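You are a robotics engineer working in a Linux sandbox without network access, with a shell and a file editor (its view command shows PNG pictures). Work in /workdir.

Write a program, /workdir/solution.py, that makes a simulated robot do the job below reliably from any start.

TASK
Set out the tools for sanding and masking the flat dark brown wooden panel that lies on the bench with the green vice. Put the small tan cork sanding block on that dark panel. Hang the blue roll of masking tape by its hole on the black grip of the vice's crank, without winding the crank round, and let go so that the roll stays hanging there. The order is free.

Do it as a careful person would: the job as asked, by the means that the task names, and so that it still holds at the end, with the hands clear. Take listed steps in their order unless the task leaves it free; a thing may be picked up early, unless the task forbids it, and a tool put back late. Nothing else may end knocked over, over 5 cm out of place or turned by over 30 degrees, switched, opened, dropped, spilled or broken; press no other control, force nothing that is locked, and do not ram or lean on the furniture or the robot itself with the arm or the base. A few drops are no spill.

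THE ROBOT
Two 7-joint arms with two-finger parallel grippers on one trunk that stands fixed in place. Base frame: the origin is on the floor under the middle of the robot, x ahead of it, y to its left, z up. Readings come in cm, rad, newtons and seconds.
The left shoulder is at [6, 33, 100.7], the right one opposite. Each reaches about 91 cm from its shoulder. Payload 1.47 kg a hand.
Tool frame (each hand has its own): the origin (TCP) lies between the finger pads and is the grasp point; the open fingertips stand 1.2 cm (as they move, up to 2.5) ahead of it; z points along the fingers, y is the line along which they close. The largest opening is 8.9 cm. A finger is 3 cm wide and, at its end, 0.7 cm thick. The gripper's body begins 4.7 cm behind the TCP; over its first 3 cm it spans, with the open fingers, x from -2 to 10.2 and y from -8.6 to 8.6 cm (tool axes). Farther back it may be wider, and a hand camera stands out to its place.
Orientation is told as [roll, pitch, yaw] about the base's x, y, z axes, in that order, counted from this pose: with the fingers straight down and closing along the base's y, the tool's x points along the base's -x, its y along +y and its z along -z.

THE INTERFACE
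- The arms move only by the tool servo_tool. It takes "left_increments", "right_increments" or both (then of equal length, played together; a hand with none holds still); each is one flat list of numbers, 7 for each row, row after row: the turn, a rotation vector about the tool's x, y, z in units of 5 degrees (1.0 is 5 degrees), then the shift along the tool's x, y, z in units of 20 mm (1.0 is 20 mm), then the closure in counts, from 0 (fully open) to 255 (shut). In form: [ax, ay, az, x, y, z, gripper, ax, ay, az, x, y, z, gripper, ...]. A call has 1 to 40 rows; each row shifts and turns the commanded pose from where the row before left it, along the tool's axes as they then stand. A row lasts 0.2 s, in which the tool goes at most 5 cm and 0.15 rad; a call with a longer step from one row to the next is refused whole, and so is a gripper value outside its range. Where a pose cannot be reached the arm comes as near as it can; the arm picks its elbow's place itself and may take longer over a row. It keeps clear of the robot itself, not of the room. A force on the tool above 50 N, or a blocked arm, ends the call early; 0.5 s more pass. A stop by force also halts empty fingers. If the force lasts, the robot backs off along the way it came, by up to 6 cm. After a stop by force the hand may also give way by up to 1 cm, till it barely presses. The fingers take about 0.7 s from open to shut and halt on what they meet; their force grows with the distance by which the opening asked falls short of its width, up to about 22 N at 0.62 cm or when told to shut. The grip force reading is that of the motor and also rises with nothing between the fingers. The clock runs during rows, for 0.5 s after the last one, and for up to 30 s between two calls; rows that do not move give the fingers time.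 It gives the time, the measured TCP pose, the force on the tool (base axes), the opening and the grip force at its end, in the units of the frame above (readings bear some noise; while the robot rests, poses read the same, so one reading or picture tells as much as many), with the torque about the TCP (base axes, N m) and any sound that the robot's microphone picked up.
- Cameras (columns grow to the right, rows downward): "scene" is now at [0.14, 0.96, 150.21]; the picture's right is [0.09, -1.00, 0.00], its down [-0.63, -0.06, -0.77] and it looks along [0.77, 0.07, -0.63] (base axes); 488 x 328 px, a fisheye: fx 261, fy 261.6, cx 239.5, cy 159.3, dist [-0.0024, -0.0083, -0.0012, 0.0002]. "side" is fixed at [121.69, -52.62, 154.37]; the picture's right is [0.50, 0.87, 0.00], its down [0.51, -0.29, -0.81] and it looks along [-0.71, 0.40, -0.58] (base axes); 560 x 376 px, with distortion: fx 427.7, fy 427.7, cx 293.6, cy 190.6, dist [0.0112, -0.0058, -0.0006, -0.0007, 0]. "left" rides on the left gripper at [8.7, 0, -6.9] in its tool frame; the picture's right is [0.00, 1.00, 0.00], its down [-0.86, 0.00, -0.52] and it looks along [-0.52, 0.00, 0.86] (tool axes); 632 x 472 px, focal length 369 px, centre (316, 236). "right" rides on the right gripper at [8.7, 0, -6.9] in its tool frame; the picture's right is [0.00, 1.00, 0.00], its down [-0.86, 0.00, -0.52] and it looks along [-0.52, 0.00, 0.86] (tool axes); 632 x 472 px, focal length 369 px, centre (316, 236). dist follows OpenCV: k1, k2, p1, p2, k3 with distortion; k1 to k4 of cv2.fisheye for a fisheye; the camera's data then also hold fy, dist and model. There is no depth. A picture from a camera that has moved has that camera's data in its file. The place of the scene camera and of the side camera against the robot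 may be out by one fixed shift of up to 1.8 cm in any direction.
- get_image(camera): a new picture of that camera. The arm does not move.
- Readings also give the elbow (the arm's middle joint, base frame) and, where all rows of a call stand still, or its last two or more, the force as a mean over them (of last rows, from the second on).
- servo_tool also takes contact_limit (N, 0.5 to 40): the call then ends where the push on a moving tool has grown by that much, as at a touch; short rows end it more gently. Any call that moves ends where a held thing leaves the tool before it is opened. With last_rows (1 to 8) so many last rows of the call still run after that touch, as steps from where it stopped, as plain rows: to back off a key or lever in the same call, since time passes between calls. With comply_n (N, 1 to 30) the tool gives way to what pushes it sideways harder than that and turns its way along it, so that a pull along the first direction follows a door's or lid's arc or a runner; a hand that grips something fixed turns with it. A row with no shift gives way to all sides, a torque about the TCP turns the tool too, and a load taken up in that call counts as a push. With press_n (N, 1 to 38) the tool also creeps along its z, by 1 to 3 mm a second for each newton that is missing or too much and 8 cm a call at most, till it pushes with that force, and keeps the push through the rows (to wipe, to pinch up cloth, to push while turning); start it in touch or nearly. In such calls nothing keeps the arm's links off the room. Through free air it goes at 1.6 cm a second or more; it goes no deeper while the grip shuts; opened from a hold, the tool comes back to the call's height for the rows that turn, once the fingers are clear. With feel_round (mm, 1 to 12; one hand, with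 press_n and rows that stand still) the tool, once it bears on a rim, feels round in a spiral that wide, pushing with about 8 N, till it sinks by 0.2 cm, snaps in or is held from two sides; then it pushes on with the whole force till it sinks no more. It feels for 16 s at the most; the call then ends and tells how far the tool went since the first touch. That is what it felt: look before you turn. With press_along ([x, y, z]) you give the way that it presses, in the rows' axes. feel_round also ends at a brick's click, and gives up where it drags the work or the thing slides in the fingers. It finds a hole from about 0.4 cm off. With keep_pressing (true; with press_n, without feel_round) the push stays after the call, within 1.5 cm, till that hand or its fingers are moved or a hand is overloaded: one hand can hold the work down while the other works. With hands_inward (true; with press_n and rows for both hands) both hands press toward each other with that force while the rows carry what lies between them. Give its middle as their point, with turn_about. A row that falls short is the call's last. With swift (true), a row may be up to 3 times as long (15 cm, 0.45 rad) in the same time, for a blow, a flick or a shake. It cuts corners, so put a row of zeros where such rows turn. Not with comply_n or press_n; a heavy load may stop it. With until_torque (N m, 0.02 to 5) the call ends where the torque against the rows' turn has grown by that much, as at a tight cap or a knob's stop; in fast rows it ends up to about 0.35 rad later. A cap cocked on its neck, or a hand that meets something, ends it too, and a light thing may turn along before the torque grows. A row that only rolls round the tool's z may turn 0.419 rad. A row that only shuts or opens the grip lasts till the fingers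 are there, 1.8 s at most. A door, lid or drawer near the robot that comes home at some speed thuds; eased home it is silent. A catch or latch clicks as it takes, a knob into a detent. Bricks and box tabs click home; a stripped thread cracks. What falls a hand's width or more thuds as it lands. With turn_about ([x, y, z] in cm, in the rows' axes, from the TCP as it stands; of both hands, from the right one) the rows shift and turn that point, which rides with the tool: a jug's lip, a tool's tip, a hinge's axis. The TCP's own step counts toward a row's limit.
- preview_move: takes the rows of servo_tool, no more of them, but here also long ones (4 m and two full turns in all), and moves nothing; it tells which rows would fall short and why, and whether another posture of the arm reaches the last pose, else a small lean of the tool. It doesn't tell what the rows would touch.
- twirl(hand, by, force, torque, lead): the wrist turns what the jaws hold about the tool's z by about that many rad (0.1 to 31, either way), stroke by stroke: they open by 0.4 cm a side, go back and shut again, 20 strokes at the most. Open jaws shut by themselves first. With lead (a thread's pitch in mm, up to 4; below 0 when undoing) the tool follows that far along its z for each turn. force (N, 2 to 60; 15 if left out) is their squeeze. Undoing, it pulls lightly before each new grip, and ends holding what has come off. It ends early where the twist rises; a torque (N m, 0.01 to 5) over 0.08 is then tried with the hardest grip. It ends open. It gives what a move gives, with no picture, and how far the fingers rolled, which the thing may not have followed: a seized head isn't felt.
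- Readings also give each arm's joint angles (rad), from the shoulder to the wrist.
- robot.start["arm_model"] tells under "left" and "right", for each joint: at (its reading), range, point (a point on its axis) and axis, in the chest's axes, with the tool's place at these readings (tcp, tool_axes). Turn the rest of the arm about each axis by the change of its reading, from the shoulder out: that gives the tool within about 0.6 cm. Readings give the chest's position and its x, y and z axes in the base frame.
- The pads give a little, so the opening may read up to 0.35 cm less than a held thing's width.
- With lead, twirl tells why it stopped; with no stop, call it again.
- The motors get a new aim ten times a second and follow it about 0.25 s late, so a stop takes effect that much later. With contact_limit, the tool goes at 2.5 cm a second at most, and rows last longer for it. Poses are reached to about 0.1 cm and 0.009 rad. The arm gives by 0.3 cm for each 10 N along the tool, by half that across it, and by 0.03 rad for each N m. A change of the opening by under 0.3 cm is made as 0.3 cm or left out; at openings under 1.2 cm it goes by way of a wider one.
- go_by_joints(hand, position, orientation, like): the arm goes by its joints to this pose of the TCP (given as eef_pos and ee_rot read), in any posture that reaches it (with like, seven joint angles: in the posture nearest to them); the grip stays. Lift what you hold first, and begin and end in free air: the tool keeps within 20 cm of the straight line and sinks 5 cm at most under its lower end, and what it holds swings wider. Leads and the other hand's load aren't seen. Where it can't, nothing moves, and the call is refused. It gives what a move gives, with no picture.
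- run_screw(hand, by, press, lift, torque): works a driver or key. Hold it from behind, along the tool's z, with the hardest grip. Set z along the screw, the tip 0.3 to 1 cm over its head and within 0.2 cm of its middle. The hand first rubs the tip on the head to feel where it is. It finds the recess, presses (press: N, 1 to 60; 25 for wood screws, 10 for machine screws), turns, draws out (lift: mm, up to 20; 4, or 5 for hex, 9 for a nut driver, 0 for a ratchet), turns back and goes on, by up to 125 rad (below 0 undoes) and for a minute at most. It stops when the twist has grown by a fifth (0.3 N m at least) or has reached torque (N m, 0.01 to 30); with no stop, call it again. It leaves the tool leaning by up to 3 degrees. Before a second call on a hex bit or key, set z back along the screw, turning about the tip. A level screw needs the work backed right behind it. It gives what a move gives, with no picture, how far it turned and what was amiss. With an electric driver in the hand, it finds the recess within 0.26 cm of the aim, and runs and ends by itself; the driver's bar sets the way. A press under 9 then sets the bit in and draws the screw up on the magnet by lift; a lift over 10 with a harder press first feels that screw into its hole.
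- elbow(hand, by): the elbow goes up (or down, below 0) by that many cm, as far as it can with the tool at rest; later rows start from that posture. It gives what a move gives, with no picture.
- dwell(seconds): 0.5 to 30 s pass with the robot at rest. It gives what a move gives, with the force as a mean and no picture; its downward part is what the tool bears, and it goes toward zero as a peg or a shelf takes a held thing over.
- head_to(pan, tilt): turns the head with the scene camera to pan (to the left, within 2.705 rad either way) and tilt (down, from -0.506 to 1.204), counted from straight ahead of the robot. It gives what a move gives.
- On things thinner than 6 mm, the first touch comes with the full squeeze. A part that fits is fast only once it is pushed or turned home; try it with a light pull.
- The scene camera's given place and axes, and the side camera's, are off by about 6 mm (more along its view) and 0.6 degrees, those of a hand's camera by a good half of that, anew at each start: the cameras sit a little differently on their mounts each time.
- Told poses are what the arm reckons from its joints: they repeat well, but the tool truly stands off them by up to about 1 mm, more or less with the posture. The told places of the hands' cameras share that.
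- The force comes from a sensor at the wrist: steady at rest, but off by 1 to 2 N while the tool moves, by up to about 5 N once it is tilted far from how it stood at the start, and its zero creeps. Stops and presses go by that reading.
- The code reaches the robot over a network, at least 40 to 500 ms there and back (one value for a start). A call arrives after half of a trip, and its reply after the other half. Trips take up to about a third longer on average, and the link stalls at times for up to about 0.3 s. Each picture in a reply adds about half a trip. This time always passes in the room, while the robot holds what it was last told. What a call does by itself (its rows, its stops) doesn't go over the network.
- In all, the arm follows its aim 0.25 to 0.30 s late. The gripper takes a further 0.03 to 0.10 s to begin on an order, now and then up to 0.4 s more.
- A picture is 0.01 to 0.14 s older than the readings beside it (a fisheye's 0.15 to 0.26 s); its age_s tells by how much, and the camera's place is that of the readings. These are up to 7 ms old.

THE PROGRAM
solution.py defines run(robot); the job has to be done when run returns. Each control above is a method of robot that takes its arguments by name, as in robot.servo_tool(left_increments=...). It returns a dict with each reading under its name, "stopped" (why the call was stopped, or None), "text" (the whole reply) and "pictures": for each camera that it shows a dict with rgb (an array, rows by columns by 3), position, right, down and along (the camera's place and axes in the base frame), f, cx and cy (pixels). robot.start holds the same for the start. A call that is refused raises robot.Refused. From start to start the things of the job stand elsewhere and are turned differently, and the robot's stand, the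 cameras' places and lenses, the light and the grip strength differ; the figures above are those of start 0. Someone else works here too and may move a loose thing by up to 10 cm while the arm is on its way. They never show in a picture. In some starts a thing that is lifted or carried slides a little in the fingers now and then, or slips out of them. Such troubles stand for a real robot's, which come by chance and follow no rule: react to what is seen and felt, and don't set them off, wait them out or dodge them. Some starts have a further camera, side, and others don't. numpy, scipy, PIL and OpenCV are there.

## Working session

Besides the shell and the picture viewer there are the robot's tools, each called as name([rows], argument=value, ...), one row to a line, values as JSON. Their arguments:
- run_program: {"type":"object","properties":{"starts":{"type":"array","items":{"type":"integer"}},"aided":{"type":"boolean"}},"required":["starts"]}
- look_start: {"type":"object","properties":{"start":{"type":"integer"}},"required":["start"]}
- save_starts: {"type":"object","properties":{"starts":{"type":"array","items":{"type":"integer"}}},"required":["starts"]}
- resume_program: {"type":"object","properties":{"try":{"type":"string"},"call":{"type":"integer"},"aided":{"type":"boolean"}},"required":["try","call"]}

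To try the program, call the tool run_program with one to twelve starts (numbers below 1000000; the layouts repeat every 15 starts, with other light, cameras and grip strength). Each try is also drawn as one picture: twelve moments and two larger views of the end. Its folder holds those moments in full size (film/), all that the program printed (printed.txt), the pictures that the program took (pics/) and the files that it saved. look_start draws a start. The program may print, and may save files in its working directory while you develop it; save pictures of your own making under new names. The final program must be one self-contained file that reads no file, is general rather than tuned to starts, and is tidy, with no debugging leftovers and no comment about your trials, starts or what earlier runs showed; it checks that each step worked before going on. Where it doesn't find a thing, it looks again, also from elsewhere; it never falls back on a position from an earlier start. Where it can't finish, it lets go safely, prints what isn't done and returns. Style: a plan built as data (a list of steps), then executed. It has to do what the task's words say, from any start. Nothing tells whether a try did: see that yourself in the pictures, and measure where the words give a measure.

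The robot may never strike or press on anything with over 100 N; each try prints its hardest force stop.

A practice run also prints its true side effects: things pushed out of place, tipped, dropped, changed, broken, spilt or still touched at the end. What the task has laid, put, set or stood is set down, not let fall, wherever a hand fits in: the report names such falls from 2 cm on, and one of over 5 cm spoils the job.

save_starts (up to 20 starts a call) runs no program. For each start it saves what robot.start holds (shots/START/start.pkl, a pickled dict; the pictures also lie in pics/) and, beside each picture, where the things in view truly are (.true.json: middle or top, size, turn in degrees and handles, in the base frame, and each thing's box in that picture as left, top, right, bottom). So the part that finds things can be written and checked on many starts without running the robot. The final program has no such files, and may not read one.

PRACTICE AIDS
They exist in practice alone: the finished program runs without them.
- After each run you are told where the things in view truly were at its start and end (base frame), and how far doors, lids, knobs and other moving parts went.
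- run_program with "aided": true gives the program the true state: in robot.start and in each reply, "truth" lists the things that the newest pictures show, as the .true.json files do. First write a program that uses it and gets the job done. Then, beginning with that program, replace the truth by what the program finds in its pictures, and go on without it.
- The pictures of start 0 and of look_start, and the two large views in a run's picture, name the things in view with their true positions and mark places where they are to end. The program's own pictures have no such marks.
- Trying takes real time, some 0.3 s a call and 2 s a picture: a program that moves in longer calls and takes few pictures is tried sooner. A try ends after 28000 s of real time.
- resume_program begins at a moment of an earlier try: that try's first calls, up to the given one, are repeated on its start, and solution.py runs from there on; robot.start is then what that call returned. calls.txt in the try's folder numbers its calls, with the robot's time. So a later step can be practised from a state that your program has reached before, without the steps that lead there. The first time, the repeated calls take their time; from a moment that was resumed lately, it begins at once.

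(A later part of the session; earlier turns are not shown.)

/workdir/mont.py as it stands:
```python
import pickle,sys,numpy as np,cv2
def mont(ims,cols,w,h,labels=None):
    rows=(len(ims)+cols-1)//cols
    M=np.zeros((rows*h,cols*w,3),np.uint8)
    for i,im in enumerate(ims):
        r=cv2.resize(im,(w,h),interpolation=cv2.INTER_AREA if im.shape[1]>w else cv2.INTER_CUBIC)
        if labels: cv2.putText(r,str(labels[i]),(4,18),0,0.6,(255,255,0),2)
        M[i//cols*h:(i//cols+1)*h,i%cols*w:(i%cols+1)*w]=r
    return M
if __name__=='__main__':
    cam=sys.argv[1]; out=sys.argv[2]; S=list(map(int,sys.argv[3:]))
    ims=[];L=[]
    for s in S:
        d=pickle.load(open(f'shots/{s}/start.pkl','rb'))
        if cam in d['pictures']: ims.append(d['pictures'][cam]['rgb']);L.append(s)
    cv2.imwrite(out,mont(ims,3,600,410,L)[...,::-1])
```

```bash
cd /workdir && cat o.sh; sh o.sh runs/013_start112 210 | head -330
```

```text
grep -v '      fit' $1/out.txt | sed 's/stopped in //; s/  */ /g; s/(right hand): the force on the tool//' | cut -c1-${2:-210}
== make_room 0.3
 move t=1.5 l p=[ 38.09 8.97 121.92] yl=[3.14 0. ] q=[ 0.7 -0.13 -0.05 1.45 -0.01 1.83 -2.49] F=[0.0, 0.0, -0.2] w=8.89 err [ 0. 0.02 -0.08] top 122.0
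 swing True t=5.1 l p=[ 36.71 51.81 127.99] yl=[0.55 0.3 ] q=[-0.52 -0.43 -0.02 1.62 -0.01 1.66 0.01] F=[0.1, 0.3, 0.3] w=8.89 
 move t=7.2 r p=[ 35.26 -16.95 122.1 ] yl=[ 3.14 -0. ] q=[ 1.1 -0.4 -0.4 1.64 -0.16 1.86 -2.46] F=[-0.1, -0.1, 0.0] w=8.89 err [-0.03 0.05 0.1 ] top 122.0
== measure_grip 0.4
 swing True t=10.8 r p=[ 42.46 8.26 129.16] yl=[0.85 0.8 ] q=[ 0.8 -0.22 0.04 1.71 0.02 0.86 -0.01] F=[-0.6, 0.3, -1.1] w=8.89 
 look 0 [('cork', [74.5, -4.4, 89.7], -86.0, 0), ('waln', [77.9, -48.7, 88.9], 77.0, 0), ('mask', [54.2, -11.2, 89.2], 93.0, 0)]
 survey ['block'] {'block': (([74.89, -4.62, 89.7 ]), 3)}
 swing True t=13.2 r p=[ 44.83 10.07 121.27] yl=[0.22 0.85] q=[-0.05 -0.17 0.96 1.77 -0.53 0.86 0.95] F=[-0.9, 0.2, -0.6] w=8.89 
 look 1 [('cork', [74.5, -4.4, 89.7], -86.0, 0), ('waln', [77.9, -48.7, 88.9], 77.0, 0), ('mask', [54.2, -11.2, 89.2], 93.0, 0)]
 swing True t=17.5 r p=[ 37.58 14.99 114.14] yl=[-0.01 0.9 ] q=[ 2.49 0.23 -1.35 1.75 -0.69 1.07 1.46] F=[-0.3, -0.1, -0.5] w=8.89 
 look 2 [('cork', [74.5, -4.4, 89.7], -86.0, 0), ('waln', [77.9, -48.7, 88.9], 77.0, 0), ('mask', [54.2, -11.2, 89.2], 93.0, 0)]
== locate panel 1.6
 swing True t=21.0 r p=[ 42.4 8.28 129.16] yl=[0.85 0.8 ] q=[ 0.82 -0.23 0.02 1.72 0.01 0.85 -0. ] F=[-1.0, 0.6, -0.9] w=8.89 
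 look 3 [('cork', [74.5, -4.4, 89.7], -86.0, 0), ('waln', [77.9, -48.7, 88.9], 77.0, 0), ('mask', [54.2, -11.2, 89.2], 93.0, 0)]
 survey ['block'] {'block': (([74.64, -4.6 , 89.7 ]), 3), 'grip': (([ 42.9 , 14.96, 100. ]), -1)}
 swing True t=22.9 r p=[ 57.88 -14.42 129.18] yl=[0.35 0.8 ] q=[ 0.33 -0.22 0.01 1.71 0.02 0.85 -0.01] F=[-0.4, 0.3, -0.6] w=8.89 
 look 4 [('cork', [74.5, -4.4, 89.7], -86.0, 0), ('waln', [77.9, -48.7, 88.9], 77.0, 0), ('mask', [54.2, -11.2, 89.2], 93.0, 0)]
 survey ['block', 'roll'] {'block': (([74.52, -4.81, 89.7 ]), 5), 'grip': (([ 42.9 , 14.96, 100. ]), -1), 'roll': (([ 54.13, -11.4 , 89.25]), 0)}
 swing True t=25.0 r p=[ 60.41 -41.46 129.12] yl=[-0.15 0.8 ] q=[-0.15 -0.22 -0.01 1.71 -0. 0.85 0. ] F=[-0.8, -0.4, -0.3] w=8.89 
 look 5 [('cork', [74.5, -4.4, 89.7], -86.0, 0), ('waln', [77.9, -48.7, 88.9], 77.0, 0), ('mask', [54.2, -11.2, 89.2], 93.0, 0)]
 survey ['panel', 'block'] {'block': (([74.63, -5.12, 89.7 ]), 3), 'grip': (([ 42.9 , 14.96, 100. ]), -1), 'roll': (([ 54.13, -11.4 , 89.25]), 0), 'panel': (([ 77.7 , -48.97, 88.9 ]), 77)}
 swing True t=27.6 r p=[ 70.49 -47.42 119.12] yl=[-0.22 0.65] q=[-0.18 0.18 -0.04 1.46 0.01 0.85 -0.01] F=[-0.5, -0.3, -0.2] w=8.89 
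 look 6 [('cork', [74.5, -4.4, 89.7], -86.0, 0), ('waln', [77.9, -48.7, 88.9], 77.0, 0), ('mask', [54.2, -11.2, 89.2], 93.0, 0)]
 survey ['panel'] {'block': (([74.63, -5.12, 89.7 ]), 3), 'grip': (([ 42.9 , 14.96, 100. ]), -1), 'roll': (([ 54.13, -11.4 , 89.25]), 0), 'panel': (([ 77.77, -48.92, 88.9 ]), 77)}
== locate block 3.0
 swing True t=29.9 r p=[ 67.69 -7.71 119.12] yl=[0.38 0.65] q=[ 0.37 0.2 0.02 1.43 -0.01 0.86 0.01] F=[-0.3, 0.4, -0.6] w=8.89 
 look 7 [('cork', [74.5, -4.4, 89.7], -86.0, 0), ('waln', [77.9, -48.7, 88.9], 77.0, 0), ('mask', [54.2, -11.2, 89.2], 93.0, 0)]
 survey ['block', 'roll'] {'grip': (([ 42.9 , 14.96, 100. ]), -1), 'roll': (([ 54.4 , -11.28, 89.25]), 0), 'panel': (([ 77.77, -48.92, 88.9 ]), 77), 'block': (([74.49, -4.72, 89.7 ]), 4)}
== choose_arm block 3.3
== pick_up block 3.4
 grasp right 0.5 [74.27 -4.73 90.85] [0.06 0.27] 8.88 [-0.1 0. 1.17]
 grip 8.88 8.89
 move t=35.2 r p=[ 73.8 -4.99 100.9 ] yl=[0.06 0.28] q=[ 0.44 0.83 -0.04 0.8 -0.07 1.26 0.36] F=[-0.2, 0.1, -0.2] w=8.89 err [-0.01 -0.07 0.05] top 119.0
 look 9 [('cork', [74.5, -4.4, 89.7], -86.0, 0), ('waln', [77.9, -48.7, 88.9], 77.0, 0), ('mask', [54.2, -11.2, 89.2], 93.0, 0)]
 move t=36.9 r p=[74.13 -4.48 94.46] yl=[0.08 0.26] q=[ 0.44 0.84 -0.03 0.95 -0.07 1.1 0.36] F=[0.1, -0.1, -0.5] w=8.89 err [-0.08 0.01 -0.19] top 94.7
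 look 10 [('cork', [71.9, -11.7, 89.7], -83.0, 0), ('waln', [77.9, -48.7, 88.9], 77.0, 0), ('mask', [54.2, -11.2, 89.2], 93.0, 0)]
>>> While trying to put the cork block on the dark panel: the block is no longer there
 move t=38.9 r p=[ 73.24 -4.86 102.6 ] yl=[0.08 0.27] q=[ 0.44 0.83 -0.03 0.73 -0.07 1.33 0.35] F=[-0.4, -0.4, -0.3] w=8.89 err [0.03 0.01 0.14] top 102.5
== locate panel 3.8
 move t=44.2 r p=[ 70.51 -47.27 119. ] yl=[-0.22 0.65] q=[-0.02 0.18 -0.23 1.46 0.07 0.86 -0.04] F=[-0.1, 0.0, -0.1] w=8.89 err [-0.12 0.07 0.01] top 119.0
 swing True t=45.3 r p=[ 70.63 -47.31 119.04] yl=[-0.22 0.65] q=[-0.21 0.18 -0.01 1.45 0. 0.86 -0. ] F=[0.0, 0.1, -0.2] w=8.89 
 look 11 [('cork', [71.9, -11.7, 89.7], -83.0, 0), ('waln', [77.9, -48.7, 88.9], 77.0, 0), ('mask', [54.2, -11.2, 89.2], 93.0, 0)]
 survey ['panel'] {'grip': (([ 42.9 , 14.96, 100. ]), -1), 'roll': (([ 54.4 , -11.28, 89.25]), 0), 'block': (([74.42, -4.47, 89.7 ]), 4), 'panel': (([ 77.73, -48.91, 88.9 ]), 77)}
== locate block 4.2
 swing True t=47.5 r p=[ 67.64 -7.13 119.02] yl=[0.4 0.65] q=[ 0.38 0.21 0.02 1.42 -0. 0.87 0. ] F=[-0.5, 0.1, -0.7] w=8.89 
 look 12 [('cork', [71.9, -11.7, 89.7], -83.0, 0), ('waln', [77.9, -48.7, 88.9], 77.0, 0), ('mask', [54.2, -11.2, 89.2], 93.0, 0)]
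 survey ['block', 'roll'] {'grip': (([ 42.9 , 14.96, 100. ]), -1), 'roll': (([ 54.4 , -11.28, 89.25]), 0), 'panel': (([ 77.73, -48.91, 88.9 ]), 77), 'block': (([ 71.88, -11.79, 89.7 ]), 6)}
== choose_arm block 4.6
== pick_up block 4.7
 grasp right 0.5 [ 71.67 -11.81 90.85] [0.11 0.27] 8.88 [-0.1 0. 1.17]
 grip 8.88 8.89
 move t=51.9 r p=[ 71.7 -11.87 100.9 ] yl=[0.11 0.27] q=[ 0.36 0.56 -0.05 1.23 -0.04 1.08 0.23] F=[-0.4, 0.2, 0.0] w=8.89 err [ 0.03 -0.06 0.05] top 119.0
 look 14 [('cork', [71.9, -11.7, 89.7], -83.0, 0), ('waln', [77.9, -48.7, 88.9], 77.0, 0), ('mask', [54.2, -11.2, 89.2], 93.0, 0)]
 move t=53.6 r p=[ 71.48 -11.7 94.57] yl=[0.13 0.27] q=[ 0.36 0.58 -0.04 1.38 -0.04 0.92 0.22] F=[-0.3, -0.2, -0.2] w=8.89 err [-0.08 0.03 -0.08] top 94.7
 look 15 [('cork', [71.9, -11.7, 89.7], -83.0, 0), ('waln', [77.9, -48.7, 88.9], 77.0, 0), ('mask', [54.2, -11.2, 89.2], 93.0, 0)]
 move t=55.0 r p=[ 71.64 -11.71 94.4 ] yl=[0.13 0.27] q=[ 0.36 0.59 -0.04 1.37 -0.04 0.92 0.22] F=[-0.1, 0.0, 0.0] w=8.89 err [0.03 0.03 0.05] top 94.4
 move t=57.0 r p=[ 71.6 -11.73 90.87] yl=[0.13 0.27] q=[ 0.36 0.62 -0.04 1.43 -0.04 0.83 0.23] F=[-0.7, 0.2, -0.1] w=8.89 err [-0.01 0.01 0.02] top 90.9
 grip 0 6.19
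 move t=60.3 r p=[ 71.6 -11.73 93.37] yl=[0.13 0.27] q=[ 0.35 0.59 -0.04 1.4 -0.04 0.89 0.22] F=[-0.2, 0.0, -1.1] w=6.19 err [-0.01 0.03 -0.03] top 93.4
 look 16 [('cork', [71.9, -11.7, 92.2], -83.0, 1), ('waln', [77.9, -48.7, 88.9], 77.0, 0), ('mask', [54.2, -11.2, 89.2], 93.0, 0)]
 hold [-0.57 0.01 2.46] tilt 0.06
== lay_on_panel 5.2
>>> While trying to put the cork block on the dark panel: this hold leaves no way to put the block there
 grip 0 6.19
 move t=64.4 r p=[ 69.05 -14.67 94.74] yl=[0.28 0.06] q=[ 0.28 0.63 0.01 1.23 -0. 1.22 -0. ] F=[-0.2, 0.1, -0.9] w=6.19 err [ 0.03 -0.06 0.06] top 96.6
 look 17 [('cork', [69.1, -14.7, 93.5], -74.0, 12), ('waln', [77.9, -48.7, 88.9], 77.0, 0), ('mask', [54.2, -11.2, 89.2], 93.0, 0)]
 hold [-0.64 0.01 3.27] tilt -0.18
 move t=66.3 r p=[ 67.38 -15.11 94.83] yl=[ 0.28 -0.18] q=[0.28 0.9 0.01 0.73 0. 1.69 0. ] F=[0.2, 0.0, -0.4] w=6.19 err [ 0.02 -0.01 0.02] top 94.8
 move t=68.1 r p=[ 67.65 -14.98 93.04] yl=[ 0.28 -0.18] q=[0.28 0.9 0.01 0.79 0. 1.64 0. ] F=[0.3, 0.0, 0.4] w=6.19 row 5  changed by as much as was asked; the err [-0.19 -0.02 1.23] top 91.8
 grip 8.88 8.89
 move t=71.0 r p=[ 64.98 -15.79 101. ] yl=[ 0.28 -0.18] q=[ 0.28 0.78 0.01 0.76 -0.01 1.78 0. ] F=[-0.5, -0.2, 0.4] w=8.89 err [-0.03 -0.05 -0.03] top 101.0
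== locate panel 5.7
 move t=75.5 r p=[ 70.65 -47.4 118.92] yl=[-0.22 0.65] q=[-0.06 0.19 -0.19 1.45 0.06 0.85 -0.04] F=[-0.5, 0.0, 0.0] w=8.89 err [ 0.06 -0.07 -0.07] top 119.0
 swing True t=76.6 r p=[ 70.56 -47.31 118.99] yl=[-0.22 0.65] q=[-0.14 0.18 -0.09 1.46 0.03 0.85 -0.02] F=[-0.4, -0.1, -0.3] w=8.89 
 look 18 [('cork', [67.1, -15.2, 89.7], -73.0, 0), ('waln', [77.9, -48.7, 88.9], 77.0, 0), ('mask', [54.2, -11.2, 89.2], 93.0, 0)]
 survey ['panel'] {'grip': (([ 42.9 , 14.96, 100. ]), -1), 'roll': (([ 54.4 , -11.28, 89.25]), 0), 'block': (([ 66.48, -15.3 , 89.93]), 16), 'panel': (([ 77.76, -48.94, 88.9 ]), 77)}
== locate block 6.1
 swing True t=79.3 r p=[ 59.53 -17.46 118.96] yl=[0.28 0.65] q=[ 0.28 -0.18 0. 1.87 -0.01 0.8 0.01] F=[-0.6, 0.2, -0.9] w=8.89 
 look 19 [('cork', [67.1, -15.2, 89.7], -73.0, 0), ('waln', [77.9, -48.7, 88.9], 77.0, 0), ('mask', [54.2, -11.2, 89.2], 93.0, 0)]
 survey ['block', 'roll'] {'grip': (([ 42.9 , 14.96, 100. ]), -1), 'roll': (([ 54.29, -11.44, 89.25]), 0), 'panel': (([ 77.76, -48.94, 88.9 ]), 77), 'block': (([ 67.09, -15.44, 89.7 ]), 17)}
== choose_arm block 6.5
== pick_up block 6.6
 grasp right 0.5 [ 66.89 -15.5 90.85] [0.3 0.27] 8.88 [-0.1 0. 1.17]
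 grip 8.88 8.89
 move t=84.7 r p=[ 66.96 -15.54 100.96] yl=[0.29 0.28] q=[ 0.27 0.33 0. 1.58 0.01 0.96 -0.02] F=[-0.3, 0.1, -0.3] w=8.89 err [ 0.07 -0.04 0.11] top 118.9
 look 21 [('cork', [67.1, -15.2, 89.7], -73.0, 0), ('waln', [77.9, -48.7, 88.9], 77.0, 0), ('mask', [54.2, -11.2, 89.2], 93.0, 0)]
 move t=86.5 r p=[ 66.81 -15.45 94.55] yl=[0.31 0.26] q=[ 0.27 0.38 0.01 1.69 0.01 0.81 -0.04] F=[-0.6, 0.0, 0.1] w=8.89 err [-0.05 -0. -0.1 ] top 94.7
 look 22 [('cork', [67.1, -15.2, 89.7], -73.0, 0), ('waln', [77.9, -48.7, 88.9], 77.0, 0), ('mask', [54.2, -11.2, 89.2], 93.0, 0)]
>>> While trying to put the cork block on the dark panel: the block is no longer there
 move t=88.4 r p=[ 66.76 -15.38 102.66] yl=[0.31 0.26] q=[ 0.27 0.33 0.01 1.53 0. 1.02 -0.03] F=[-0.3, 0.2, -0.7] w=8.89 err [-0.05 0.07 0.11] top 102.6
== locate panel 7.0
 move t=92.7 r p=[ 70.63 -47.45 118.95] yl=[-0.22 0.65] q=[-0.03 0.19 -0.22 1.46 0.06 0.85 -0.04] F=[-0.6, -0.2, -0.3] w=8.89 err [ 0.01 -0.1 -0.04] top 119.0
 swing True t=93.8 r p=[ 70.61 -47.4 119.04] yl=[-0.22 0.65] q=[-0.14 0.18 -0.09 1.46 0.02 0.85 -0.01] F=[-0.3, -0.1, -0.5] w=8.89 
 look 23 [('cork', [67.1, -15.2, 89.7], -73.0, 0), ('waln', [77.9, -48.7, 88.9], 77.0, 0), ('mask', [54.2, -11.2, 89.2], 93.0, 0)]
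 survey ['panel'] {'grip': (([ 42.9 , 14.96, 100. ]), -1), 'roll': (([ 54.29, -11.44, 89.25]), 0), 'block': (([ 67.06, -15.38, 89.7 ]), 18), 'panel': (([ 77.78, -48.92, 88.9 ]), 77)}
== locate block 7.4
 swing True t=96.6 r p=[ 60.12 -17.49 118.98] yl=[0.28 0.65] q=[ 0.26 -0.16 0.02 1.85 0. 0.8 -0. ] F=[-0.9, 0.1, -0.5] w=8.89 
 look 24 [('cork', [67.1, -15.2, 89.7], -73.0, 0), ('waln', [77.9, -48.7, 88.9], 77.0, 0), ('mask', [54.2, -11.2, 89.2], 93.0, 0)]
 survey ['block', 'roll'] {'grip': (([ 42.9 , 14.96, 100. ]), -1), 'roll': (([ 54.3 , -11.42, 89.25]), 0), 'panel': (([ 77.78, -48.92, 88.9 ]), 77), 'block': (([ 67.11, -15.41, 89.7 ]), 17)}
== choose_arm block 7.8
== pick_up block 7.9
 grasp right 0.5 [ 66.9 -15.47 90.85] [0.3 0.27] 8.88 [-0.1 -0. 1.17]
 grip 8.88 8.89
 move t=102.0 r p=[ 66.96 -15.46 100.81] yl=[0.3 0.27] q=[ 0.26 0.34 0.03 1.57 -0. 0.96 -0.02] F=[-0.9, 0.0, -0.3] w=8.89 err [ 0.06 0.01 -0.04] top 119.0
 look 26 [('cork', [67.1, -15.2, 89.7], -73.0, 0), ('waln', [77.9, -48.7, 88.9], 77.0, 0), ('mask', [54.2, -11.2, 89.2], 93.0, 0)]
 move t=103.8 r p=[ 66.85 -15.44 94.67] yl=[0.31 0.27] q=[ 0.25 0.38 0.03 1.69 -0. 0.81 -0.02] F=[-0.3, 0.4, -0.2] w=8.89 err [-0.02 -0.06 0.02] top 94.7
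 look 27 [('cork', [67.1, -15.2, 89.7], -73.0, 0), ('waln', [77.9, -48.7, 88.9], 77.0, 0), ('mask', [54.2, -11.2, 89.2], 93.0, 0)]
 move t=105.1 r p=[ 66.87 -15.26 94.35] yl=[0.3 0.27] q=[ 0.26 0.38 0.03 1.7 -0.02 0.79 -0.01] F=[-0.5, 0.2, -0.3] w=8.89 err [ 0.01 0.02 -0. ] top 94.4
 move t=107.2 r p=[ 66.82 -15.29 90.82] yl=[0.3 0.27] q=[ 0.26 0.42 0.03 1.75 -0.02 0.7 -0.01] F=[-0.4, 0.3, -0.5] w=8.89 err [-0.04 -0.01 -0.03] top 90.9
 grip 0 6.19
 move t=110.5 r p=[ 66.83 -15.28 93.32] yl=[0.3 0.27] q=[ 0.26 0.39 0.03 1.71 -0.01 0.77 -0.01] F=[-0.7, 0.5, -1.3] w=6.19 err [ 0.02 -0.01 -0.02] top 93.3
 look 28 [('cork', [67.2, -15.2, 92.2], -73.0, 0), ('waln', [77.9, -48.7, 88.9], 77.0, 0), ('mask', [54.2, -11.2, 89.2], 93.0, 0)]
 hold [-0.23 -0. 1.72] tilt 0.24
== lay_on_panel 8.4
 move t=115.5 r p=[ 77.47 -48.94 95.65] yl=[-0.23 0.24] q=[-0.15 0.81 -0.12 0.96 0.1 1.13 -0.04] F=[-0.5, 0.5, -1.2] w=6.19 err [-0.14 -0.06 -0.08] top 96.8
 look 29 [('cork', [77.8, -49.1, 94.5], -103.0, 2), ('waln', [77.9, -48.7, 88.9], 77.0, 0), ('mask', [54.2, -11.2, 89.2], 93.0, 0)]
 hold [-0.49 -0.03 2.51] tilt 0.06
 move t=117.3 r p=[ 74.21 -48.17 96. ] yl=[-0.23 0.06] q=[-0.17 0.91 -0.12 0.73 0.09 1.45 -0.02] F=[-0.4, 0.1, -0.8] w=6.19 err [-0. -0.02 -0.03] top 96.0
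 move t=119.3 r p=[ 74.39 -48.22 93.69] yl=[-0.23 0.06] q=[-0.17 0.89 -0.12 0.82 0.09 1.38 -0.03] F=[-0.5, 0.5, -0.3] w=6.19 row 6  changed by as much as was asked; the err [-0.31 0.04 2.46] top 91.2
 grip 8.88 8.89
== check_on_panel 8.8
 move t=124.0 r p=[ 66.83 -46.58 118.94] yl=[-0.22 0.65] q=[-0.09 0.04 -0.14 1.63 0.02 0.82 -0.01] F=[-0.4, 0.0, -0.4] w=8.89 err [-0.09 -0.05 -0.05] top 119.0
 swing True t=125.0 r p=[ 66.91 -46.51 118.97] yl=[-0.22 0.65] q=[-0.08 0.05 -0.14 1.62 0.02 0.82 -0.01] F=[-0.6, 0.5, -0.3] w=8.89 
 look 30 [('cork', [74.5, -48.2, 91.5], -103.0, 0), ('waln', [77.9, -48.7, 88.9], 77.0, 0), ('mask', [54.2, -11.2, 89.2], 93.0, 0)]
 survey ['block'] {'grip': (([ 42.9 , 14.96, 100. ]), -1), 'roll': (([ 54.3 , -11.42, 89.25]), 0), 'panel': (([ 77.78, -48.92, 88.9 ]), 77), 'block': (([ 74.42, -48.1 , 91.5 ]), -194)}
 swing True t=126.7 r p=[ 70.65 -47.31 119.01] yl=[-0.22 0.65] q=[-0.22 0.18 0.01 1.45 -0.01 0.85 0. ] F=[-0.4, 0.2, -0.2] w=8.89 
 look 31 [('cork', [74.5, -48.2, 91.5], -103.0, 0), ('waln', [77.9, -48.7, 88.9], 77.0, 0), ('mask', [54.2, -11.2, 89.2], 93.0, 0)]
 survey ['block'] {'grip': (([ 42.9 , 14.96, 100. ]), -1), 'roll': (([ 54.3 , -11.42, 89.25]), 0), 'block': (([ 74.38, -48.31, 89.7 ]), -193)}
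 swing True t=129.3 r p=[ 42.27 8.37 129.17] yl=[0.85 0.8 ] q=[ 0.82 -0.23 0.03 1.72 0.01 0.85 0. ] F=[-1.3, 1.1, -0.9] w=8.89 
 look 32 [('cork', [74.5, -48.2, 91.5], -103.0, 0), ('waln', [77.9, -48.7, 88.9], 77.0, 0), ('mask', [54.2, -11.2, 89.2], 93.0, 0)]
 survey [] {'grip': (([ 42.9 , 14.96, 100. ]), -1), 'roll': (([ 54.3 , -11.42, 89.25]), 0), 'block': (([ 74.38, -48.31, 89.7 ]), -193)}
 swing True t=132.0 r p=[ 57.75 -14.12 129.17] yl=[0.35 0.8 ] q=[ 0.35 -0.22 0. 1.71 0. 0.85 -0. ] F=[-1.0, 0.1, -1.0] w=8.89 
 look 33 [('cork', [74.5, -48.2, 91.5], -103.0, 0), ('waln', [77.9, -48.7, 88.9], 77.0, 0), ('mask', [54.2, -11.2, 89.2], 93.0, 0)]
 survey ['roll'] {'grip': (([ 42.9 , 14.96, 100. ]), -1), 'roll': (([ 54.17, -11.45, 89.25]), 0), 'block': (([ 74.38, -48.31, 89.7 ]), -193)}
 swing True t=134.7 r p=[ 60.47 -41.23 129.18] yl=[-0.15 0.8 ] q=[-0.15 -0.22 -0. 1.71 0. 0.86 0. ] F=[-0.7, -0.1, -0.3] w=8.89 
 look 34 [('cork', [74.5, -48.2, 91.5], -103.0, 0), ('waln', [77.9, -48.7, 88.9], 77.0, 0), ('mask', [54.2, -11.2, 89.2], 93.0, 0)]
 survey ['block'] {'grip': (([ 42.9 , 14.96, 100. ]), -1), 'roll': (([ 54.17, -11.45, 89.25]), 0), 'block': (([ 74.81, -48.42, 89.7 ]), -195)}
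 swing True t=140.3 r p=[ 40.74 -27.81 129.13] yl=[0.15 0.8 ] q=[-1.17 -0.54 0.53 1.54 -2.35 -1.41 2.52] F=[-0.8, 0.3, -0.6] w=8.89 
 look 35 [('cork', [74.5, -48.2, 91.5], -103.0, 0), ('waln', [77.9, -48.7, 88.9], 77.0, 0), ('mask', [54.2, -11.2, 89.2], 93.0, 0)]
 survey ['block', 'roll'] {'grip': (([ 42.9 , 14.96, 100. ]), -1), 'roll': (([ 54.23, -11.56, 89.25]), 0), 'block': (([ 75.27, -49.06, 89.7 ]), -194)}
 swing True t=142.4 r p=[ 31.72 -9.13 129.13] yl=[0.75 0.8 ] q=[-0.57 -0.53 0.53 1.54 -2.35 -1.42 2.52] F=[-1.3, 0.4, -1.9] w=8.89 
 look 36 [('cork', [74.5, -48.2, 91.5], -103.0, 0), ('waln', [77.9, -48.7, 88.9], 77.0, 0), ('mask', [54.2, -11.2, 89.2], 93.0, 0)]
 survey ['roll'] {'grip': (([ 42.9 , 14.96, 100. ]), -1), 'roll': (([ 54.3 , -11.55, 89.25]), 0), 'block': (([ 75.27, -49.06, 89.7 ]), -194)}
 swing True t=146.7 r p=[ 66.71 4.03 127.47] yl=[0.55 0.9 ] q=[ 0.55 0.28 -0. 1.23 -0. 0.72 0. ] F=[-1.1, 0.7, -1.3] w=8.89 
 look 37 [('cork', [74.5, -48.2, 91.5], -103.0, 0), ('waln', [77.9, -48.7, 88.9], 77.0, 0), ('mask', [54.2, -11.2, 89.2], 93.0, 0)]
 survey [] {'grip': (([ 42.9 , 14.96, 100. ]), -1), 'roll': (([ 54.3 , -11.55, 89.25]), 0), 'block': (([ 75.27, -49.06, 89.7 ]), -194)}
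 swing True t=148.6 r p=[ 77. -29.8 127.45] yl=[0.05 0.9 ] q=[ 0.05 0.29 -0.01 1.23 0.01 0.73 -0.01] F=[-1.1, 0.3, -0.6] w=8.89 
 look 38 [('cork', [74.5, -48.2, 91.5], -103.0, 0), ('waln', [77.9, -48.7, 88.9], 77.0, 0), ('mask', [54.2, -11.2, 89.2], 93.0, 0)]
 survey [] {'grip': (([ 42.9 , 14.96, 100. ]), -1), 'roll': (([ 54.3 , -11.55, 89.25]), 0), 'block': (([ 75.27, -49.06, 89.7 ]), -194)}
 swing True t=150.7 r p=[ 48.55 -59.31 129.13] yl=[-0.55 0.8 ] q=[-0.54 -0.39 -0.01 1.87 -0. 0.86 0. ] F=[-0.1, -0.4, 0.4] w=8.89 
 look 39 [('cork', [74.5, -48.2, 91.5], -103.0, 0), ('waln', [77.9, -48.7, 88.9], 77.0, 0), ('mask', [54.2, -11.2, 89.2], 93.0, 0)]
 survey ['block'] {'grip': (([ 42.9 , 14.96, 100. ]), -1), 'roll': (([ 54.3 , -11.55, 89.25]), 0), 'block': (([ 75.06, -48.37, 89.7 ]), -193)}
>>> While trying to put the cork block on the dark panel: the panel is nowhere to be seen
== measure_grip 12.4
== locate roll 12.4
 swing True t=152.6 r p=[ 47.5 -14.37 118.96] yl=[0.42 0.65] q=[-0.22 -0.61 0.46 2.15 0.45 0.92 -0.33] F=[-1.3, 0.7, -1.4] w=8.89 
 look 40 [('cork', [74.5, -48.2, 91.5], -103.0, 0), ('waln', [77.9, -48.7, 88.9], 77.0, 0), ('mask', [54.2, -11.2, 89.2], 93.0, 0)]
 survey ['roll'] {'grip': (([ 42.9 , 14.96, 100. ]), -1), 'block': (([ 75.06, -48.37, 89.7 ]), -193), 'roll': (([ 54.19, -11.41, 89.25]), 0)}
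== choose_arm roll 12.7
== pick_up roll 12.8
 grasp right 0.0 [ 54.19 -15.98 90.8 ] [0. 0.] 4.6 [ 0. -4.57 1.55]
 grip 4.6 4.64
 move t=157.6 r p=[ 54.1 -16.04 100.75] yl=[-0. 0.] q=[-0.41 0.16 0.8 1.79 -0.12 1.25 0.43] F=[-0.4, 0.1, -0.1] w=4.61 err [-0.09 -0.06 -0.05] top 119.0
 look 42 [('cork', [74.5, -48.2, 91.5], -103.0, 0), ('waln', [77.9, -48.7, 88.9], 77.0, 0), ('mask', [54.2, -11.2, 89.2], 93.0, 0)]
 move t=159.4 r p=[ 54.17 -15.86 94.67] yl=[ 0. -0.] q=[-0.43 0.23 0.84 1.91 -0.19 1.09 0.48] F=[-0.4, -0.2, -0.1] w=4.61 err [-0.12 0.02 0.07] top 94.6
 look 43 [('cork', [74.5, -48.2, 91.5], -103.0, 0), ('waln', [77.9, -48.7, 88.9], 77.0, 0), ('mask', [54.2, -11.2, 89.2], 93.0, 0)]
 move t=160.8 r p=[ 54.42 -15.88 94.31] yl=[-0. -0.] q=[-0.43 0.24 0.83 1.9 -0.2 1.09 0.48] F=[-0.3, 0.2, -0.1] w=4.61 err [ 0.1 -0.01 0.01] top 94.3
 move t=162.8 r p=[ 54.34 -15.85 90.77] yl=[ 0. -0.] q=[-0.4 0.29 0.81 1.96 -0.24 1. 0.52] F=[-0.5, 0.0, -0.1] w=4.61 err [ 0.02 0.02 -0.03] top 90.8
 grip 0 2.05
 move t=165.6 r p=[ 54.32 -15.9 93.28] yl=[-0. -0.] q=[-0.41 0.25 0.81 1.92 -0.21 1.06 0.49] F=[-0.2, 0.0, -1.4] w=2.05 err [-0.02 -0.06 0. ] top 93.3
 look 44 [('cork', [74.5, -48.2, 91.5], -103.0, 0), ('waln', [77.9, -48.7, 88.9], 77.0, 0), ('mask', [54.4, -11.3, 91.7], 92.0, 0)]
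 hold [ 0.22 -4.4 1.47] tilt 0.0
== carry_to_grip 13.1
 move t=172.8 r p=[33.72 10.41 98.64] yl=[-0.01 1.57] q=[ 0.74 0.37 0.82 2.25 -1.77 1.77 2.49] F=[-0.9, -0.5, -1.2] w=2.05 err [-0.15 -0.07 -0.04] top 99.3
 look 45 [('cork', [74.5, -48.2, 91.5], -103.0, 0), ('waln', [77.9, -48.7, 88.9], 77.0, 0), ('mask', [35.3, 14.9, 98.7], 89.0, 90)]
 hold [ 0.23 -4.36 1.45] tilt -0.01
 move t=174.2 r p=[33.89 10.53 98.7 ] yl=[-0.01 1.56] q=[ 0.73 0.36 0.82 2.24 -1.76 1.75 2.47] F=[-1.2, -0.4, -1.1] w=2.05 err [-0. 0.01 0.02] top 98.7
== hang_on_grip 13.5
 move t=177.7 r p=[41.25 10.35 98.62] yl=[-0.02 1.56] q=[ 0.64 0.38 0.73 2.2 -1.89 1.62 2.44] F=[-0.9, -0.3, -1.3] w=2.05 err [ 0.06 -0.07 -0.06] top 98.7
 look 46 [('cork', [74.5, -48.2, 91.5], -103.0, 0), ('waln', [77.9, -48.7, 88.9], 77.0, 0), ('mask', [42.9, 14.9, 98.6], 89.0, 89)]
 hold [ 0.23 -4.39 1.4 ] tilt -0.01
 move t=180.5 r p=[41.2 10.56 97.19] yl=[-0.02 1.56] q=[ 0.65 0.42 0.72 2.19 -1.91 1.65 2.47] F=[-1.0, -0.7, -0.1] w=2.05 row 9  changed by as much as was asked; the err [-0.03 -0.03 1.05] top 96.1
 grip 4.0 3.96
 move t=184.4 r p=[32.66 10.67 97.17] yl=[-0.01 1.56] q=[ 0.78 0.41 0.8 2.24 -1.75 1.79 2.51] F=[-0.8, -0.2, -0.1] w=3.96 err [-0.04 0.01 -0.01] top 97.2
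== check_hanging 13.6
 look 47 [('cork', [74.5, -48.2, 91.5], -103.0, 0), ('waln', [77.9, -48.7, 88.9], 77.0, 0), ('mask', [42.8, 15.0, 97.2], 89.0, 90)]
== check_on_panel 13.7
 move t=194.4 r p=[ 67.77 -46.99 118.9 ] yl=[-0.22 0.65] q=[ 0.57 0.12 -0.85 1.59 0.14 0.83 -0.09] F=[-0.8, 0.1, -0.4] w=3.96 err [-0.15 -0.21 -0.09] top 119.0
 swing True t=196.4 r p=[ 67.94 -46.79 119.01] yl=[-0.22 0.65] q=[-0.2 0.08 -0.02 1.58 0.01 0.83 -0.01] F=[-0.3, 0.3, -0.2] w=3.96 
 grip 8.88 8.89
 look 48 [('cork', [74.5, -48.2, 91.5], -103.0, 0), ('waln', [77.9, -48.7, 88.9], 77.0, 0), ('mask', [42.8, 15.0, 97.2], 89.0, 90)]
 survey ['panel', 'block'] {'grip': (([ 42.9 , 14.96, 100. ]), -1), 'roll': (([42.46, 14.8 , 97.38]), -182), 'panel': (([ 77.75, -48.95, 88.9 ]), 77), 'block': (([ 74.45, -48.19, 91.5 ]), -194)}
>>> While trying to see that the block still lies on the panel: the block does not lie wholly on the panel
== locate panel 14.0
 swing True t=199.2 r p=[ 70.57 -47.35 119.05] yl=[-0.22 0.65] q=[-0.2 0.18 -0.02 1.45 0. 0.86 -0. ] F=[-0.3, 0.3, -0.2] w=8.89 
 look 49 [('cork', [74.5, -48.2, 91.5], -103.0, 0), ('waln', [77.9, -48.7, 88.9], 77.0, 0), ('mask', [42.8, 15.0, 97.2], 89.0, 90)]
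 survey ['block'] {'grip': (([ 42.9 , 14.96, 100. ]), -1), 'roll': (([42.46, 14.8 , 97.38]), -182), 'block': (([ 74.41, -48.22, 89.7 ]), -194)}
 swing True t=202.4 r p=[ 42.54 8.19 129.15] yl=[0.84 0.8 ] q=[ 0.82 -0.23 0.02 1.72 0.01 0.85 -0. ] F=[-1.2, 0.8, -1.1] w=8.89 
 look 50 [('cork', [74.5, -48.2, 91.5], -103.0, 0), ('waln', [77.9, -48.7, 88.9], 77.0, 0), ('mask', [42.8, 15.0, 97.2], 89.0, 90)]
 survey [] {'grip': (([ 42.9 , 14.96, 100. ]), -1), 'roll': (([42.46, 14.8 , 97.38]), -182), 'block': (([ 74.41, -48.22, 89.7 ]), -194)}
 swing True t=205.1 r p=[ 57.66 -14.18 129.19] yl=[0.35 0.8 ] q=[ 0.34 -0.23 0.01 1.72 0. 0.85 0. ] F=[-1.0, 0.4, -1.1] w=8.89 
 look 51 [('cork', [74.5, -48.2, 91.5], -103.0, 0), ('waln', [77.9, -48.7, 88.9], 77.0, 0), ('mask', [42.8, 15.0, 97.2], 89.0, 90)]
 survey ['block'] {'grip': (([ 42.9 , 14.96, 100. ]), -1), 'roll': (([42.46, 14.8 , 97.38]), -182), 'block': (([ 74.98, -48.83, 89.7 ]), -194)}
 swing True t=207.7 r p=[ 60.46 -41.22 129.13] yl=[-0.15 0.8 ] q=[-0.14 -0.22 -0. 1.71 -0.01 0.85 0.01] F=[-1.1, 0.2, -0.5] w=8.89 
 look 52 [('cork', [74.5, -48.2, 91.5], -103.0, 0), ('waln', [77.9, -48.7, 88.9], 77.0, 0), ('mask', [42.8, 15.0, 97.2], 89.0, 90)]
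 survey ['block'] {'grip': (([ 42.9 , 14.96, 100. ]), -1), 'roll': (([42.46, 14.8 , 97.38]), -182), 'block': (([ 74.87, -48.5 , 89.7 ]), -195)}
 swing True t=213.1 r p=[ 40.73 -27.85 129.14] yl=[0.14 0.8 ] q=[-1.18 -0.54 0.53 1.54 -2.35 -1.42 2.52] F=[-1.2, 0.3, -1.0] w=8.89 
 look 53 [('cork', [74.5, -48.2, 91.5], -103.0, 0), ('waln', [77.9, -48.7, 88.9], 77.0, 0), ('mask', [42.8, 15.0, 97.2], 89.0, 90)]
 survey [] {'grip': (([ 42.9 , 14.96, 100. ]), -1), 'roll': (([42.46, 14.8 , 97.38]), -182), 'block': (([ 74.87, -48.5 , 89.7 ]), -195)}
 swing True t=215.3 r p=[ 31.74 -9.12 129.19] yl=[0.75 0.8 ] q=[-0.58 -0.54 0.53 1.54 -2.34 -1.42 2.51] F=[-1.1, 0.8, -1.1] w=8.89 
 look 54 [('cork', [74.5, -48.2, 91.5], -103.0, 0), ('waln', [77.9, -48.7, 88.9], 77.0, 0), ('mask', [42.8, 15.0, 97.2], 89.0, 90)]
 survey [] {'grip': (([ 42.9 , 14.96, 100. ]), -1), 'roll': (([42.46, 14.8 , 97.38]), -182), 'block': (([ 74.87, -48.5 , 89.7 ]), -195)}
 swing True t=220.6 r p=[ 66.67 4. 127.48] yl=[0.55 0.9 ] q=[ 0.53 0.28 0.02 1.24 -0.01 0.71 0.01] F=[-1.5, 0.4, -1.3] w=8.89 
 look 55 [('cork', [74.5, -48.2, 91.5], -103.0, 0), ('waln', [77.9, -48.7, 88.9], 77.0, 0), ('mask', [42.8, 15.0, 97.2], 89.0, 90)]
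 survey [] {'grip': (([ 42.9 , 14.96, 100. ]), -1), 'roll': (([42.46, 14.8 , 97.38]), -182), 'block': (([ 74.87, -48.5 , 89.7 ]), -195)}
 swing True t=222.6 r p=[ 76.94 -29.8 127.42] yl=[0.05 0.9 ] q=[ 0.06 0.28 -0.02 1.24 0.01 0.72 -0. ] F=[-1.1, 0.1, -0.8] w=8.89 
 look 56 [('cork', [74.5, -48.2, 91.5], -103.0, 0), ('waln', [77.9, -48.7, 88.9], 77.0, 0), ('mask', [42.8, 15.0, 97.2], 89.0, 90)]
 survey [] {'grip': (([ 42.9 , 14.96, 100. ]), -1), 'roll': (([42.46, 14.8 , 97.38]), -182), 'block': (([ 74.87, -48.5 , 89.7 ]), -195)}
 swing True t=224.8 r p=[ 48.51 -59.3 129.17] yl=[-0.55 0.8 ] q=[-0.54 -0.39 -0.01 1.86 -0.01 0.87 0.01] F=[-0.2, -0.1, 0.1] w=8.89 
 look 57 [('cork', [74.5, -48.2, 91.5], -103.0, 0), ('waln', [77.9, -48.7, 88.9], 77.0, 0), ('mask', [42.8, 15.0, 97.2], 89.0, 90)]
 survey ['block'] {'grip': (([ 42.9 , 14.96, 100. ]), -1), 'roll': (([42.46, 14.8 , 97.38]), -182), 'block': (([ 75.09, -48.34, 89.7 ]), -193)}
>>> While trying to put the cork block on the dark panel: the panel is nowhere to be seen
== clear_hands 16.4
 swing True t=227.0 r p=[ 36.7 -51.83 128. ] yl=[-0.55 0.3 ] q=[-0.52 -0.43 -0.02 1.63 -0.01 1.65 0.01] F=[-0.6, 0.2, 0.0] w=8.89 
>>> Done: get ready and find the vice
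>>> NOT DONE: put the cork block on the dark panel
>>> Done: hang the roll of tape on the crank's grip
>>> Done: take the hands clear
```

View /workdir/runs/013_start112/film.png

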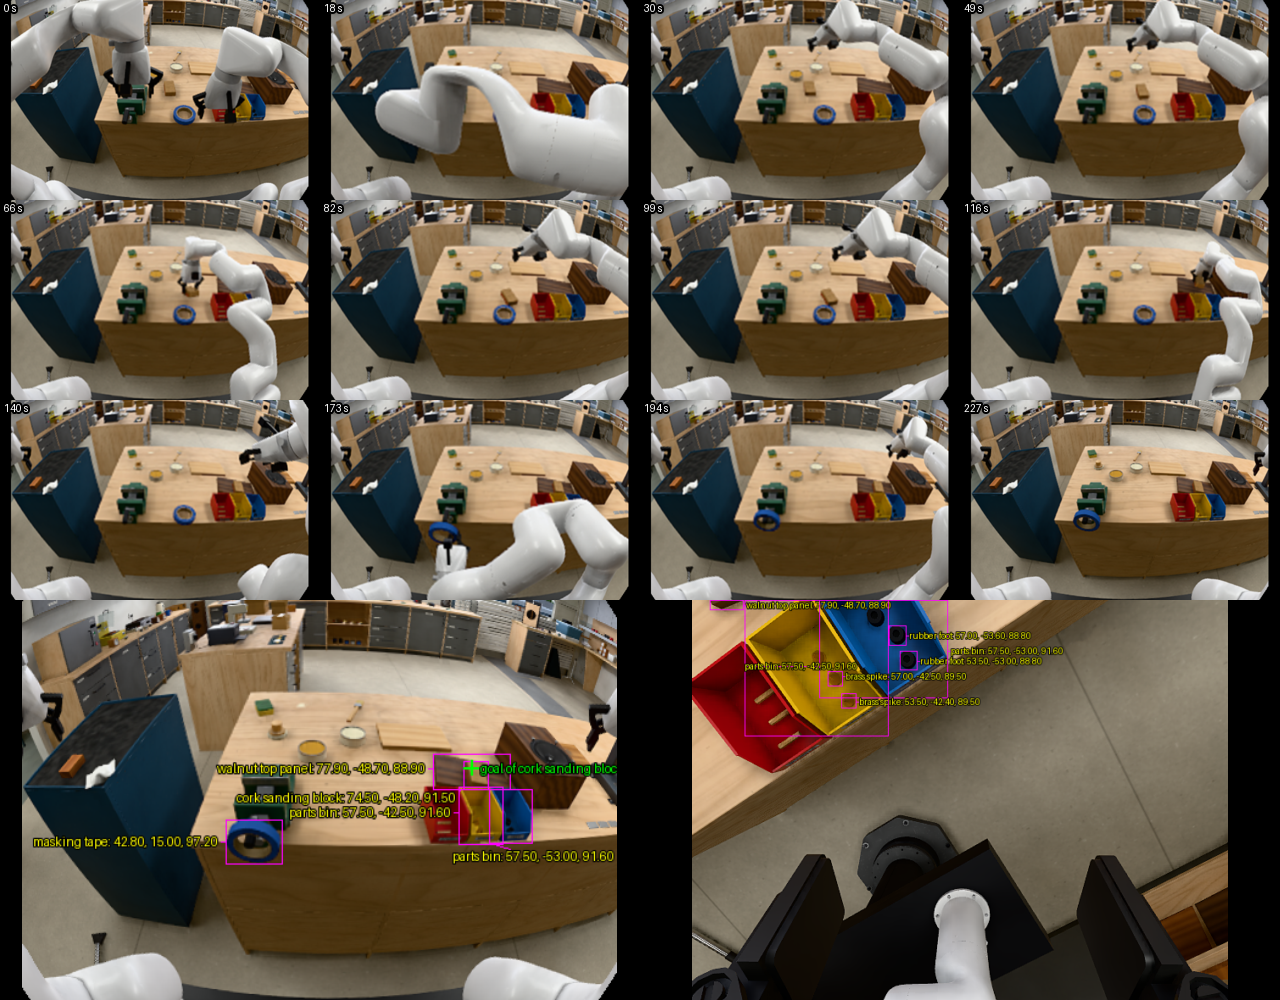

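```bash
cd /workdir && cat showlog.py; cat evlog.py; cat evlog2.py; python showlog.py 013_start112:10,15,16,17,22,29,30,31
```

```text
import pickle,sys,cv2
from mont import mont
def load(run):
    L=pickle.load(open(run+'/log.pkl','rb'))
    for l in L:
        if 'pic' in l: l['pic']['rgb']=cv2.imdecode(l['pic']['rgb'],1)
    return L
def map_image(l):
    import core, numpy as np
    m=core.BenchMap(); m.heights=np.float64(l['heights']); T={k:core.Pose(*v) for k,v in l['things'].items()}
    im=np.zeros(m.grid.size+(3,),np.uint8)
    for h,c in((4.5,(0,160,0)),(7.5,(220,200,0)),(7.6,(70,70,70)),(18,(200,0,0))): im[np.abs(m.heights-h)<0.03]=c
    im=cv2.resize(im,None,fx=3,fy=3,interpolation=0)
    def px(P): return ((m.grid.index(P)[:,::-1]+.5)*3).astype(np.int32)
    for n,p in T.items():
        for h in (core.VICE if n=='grip' else core.SHAPES[n]).hulls: cv2.polylines(im,[cv2.convexHull(px(p.points(h)))],True,(255,255,255))
    for u in px(core.Pose(*l['hand']).points(core.hand_balls(l['opening'])[:,:3])): cv2.circle(im,tuple(map(int,u)),1,(255,0,255),-1)
    c=px(np.mean([p.p for p in T.values()],0)[None])[0]
    return np.ascontiguousarray(im[max(c[1]-240,0):c[1]+240,max(c[0]-320,0):c[0]+320][::-1,::-1])
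if __name__=='__main__':
    ims,tags=[],[]
    for a in sys.argv[1:]:
        run,_,idx=a.partition(':'); L=load('runs/'+run)
        for i,l in enumerate(L):
            if (not idx) or str(i) in idx.split(',') or any(w.isalpha() and w in l['tag'] for w in idx.split(',')):
                ims.append(l['pic']['rgb'] if 'pic' in l else map_image(l)); tags.append(run[9:]+' '+l['tag'])
    n=len(ims); c=3 if n<=6 else 4 if n<=12 else 6; w=1900//c
    cv2.imwrite('v/a.png',mont(ims,c,w,int(w*.747),tags)[...,::-1])
import sys,glob,pickle,numpy as np,core
from core import *
from showlog import load
np.set_printoptions(precision=2,suppress=True,linewidth=200)
class R:
    start=pickle.load(open('shots/0/start.pkl','rb'))
    def get_image(s,camera): return {'pictures':{camera:s.pic}}
def fake(l):
    p=l['pic']; C=np.column_stack([p['right'],p['down'],p['along']]); L=np.column_stack([[0,1,0],[-.857,0,-.515],[-.515,0,.857]])
    H=C@L.T; u,_,vt=np.linalg.svd(H); H=u@vt; h=l['side']
    return {h+'_eef_pos':np.array(p['position'])-H@CAMERA_PLACE,h+'_ee_rot':Rotation.from_matrix(H@STRAIGHT_DOWN).as_euler('xyz'),h+'_width':OPEN}
def views(run,tags=None):
    r=R(); arms={s:Arm(r,s) for s in('left','right')}
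    for i,l in enumerate(load(run)):
        if 'pic' not in l: continue
        a=arms[l['side']]; a.reading=l['reading'] or fake(l); r.pic=l['pic']
        v=a.look()
        if tags is None or any(t in l['tag'] for t in tags): yield i,l,a,v
TN={'block':'cork sanding block','panel':'walnut top panel','roll':'masking tape'}
if __name__=='__main__':
  rows=[]
  for run in sys.argv[1:]:
    for i,l,a,v in views(run,('locate','measure_grip','check_on','choose')):
        for name,(pattern,half,height,yaws) in LYING.items():
            t=l['truth'].get(TN[name]); c=np.array(t['centre']) if t else np.array([999,999,0.])
            floor=BENCH_Z+(1.8 if name=='block' and abs(c[2]-91.5)<.3 else 0)
            ax=v.camera.R[:,2]; near=v.camera.p+ax*(BENCH_Z-v.camera.p[2])/ax[2]
            for k,(score,top) in enumerate(best_matches(v,Grid(near,45+half,0.6),floor+height,pattern,half,yaws)):
                if score>0.3:
                    f=fit_outline(v,SHAPES[name],top.raised(-height/2),[2,2,0,0,0,0.2*(len(yaws)>1)])
                    d=np.linalg.norm(f.pose.p[:2]-c[:2])
                    rows.append((name,'true' if d<1.3 else 'near' if d<12 else 'false',score,f.support,f.seen,run[5:],i,np.linalg.norm(f.pose.p[:2]-v.camera.p[:2])/(v.camera.p[2]-88),d))
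  pickle.dump(rows,open('v/rows.pkl','wb'))
  for name in LYING:
    for kind in('true','near','false'):
        S=[r for r in rows if r[:2]==(name,kind) and r[4]>0.45]
        S.sort(key=lambda r:(r[2]+r[3])*(1 if kind=='true' else -1))
        print(name,kind,len(S))
        for r in S[:8]: print('    sc %.2f sup %.2f seen %.2f %s %d slope %.2f d %.1f'%r[2:])
import pickle,collections
rows=pickle.load(open('v/rows.pkl','rb'))
B={}
for r in rows:
    if r[4]>0.45:
        k=(r[0],r[5],r[6])
        if k not in B or r[2]+r[3]>B[k][2]+B[k][3]: B[k]=r
for name in('panel','block','roll'):
    for kind in('true','near','false'):
        S=[r for r in B.values() if r[:2]==(name,kind)]
        S.sort(key=lambda r:(r[3])*(1 if kind=='true' else -1))
        print(name,kind,len(S))
        for r in S[:10]: print('    sc %.2f sup %.2f seen %.2f %s %d slope %.2f d %.1f'%r[2:])
```

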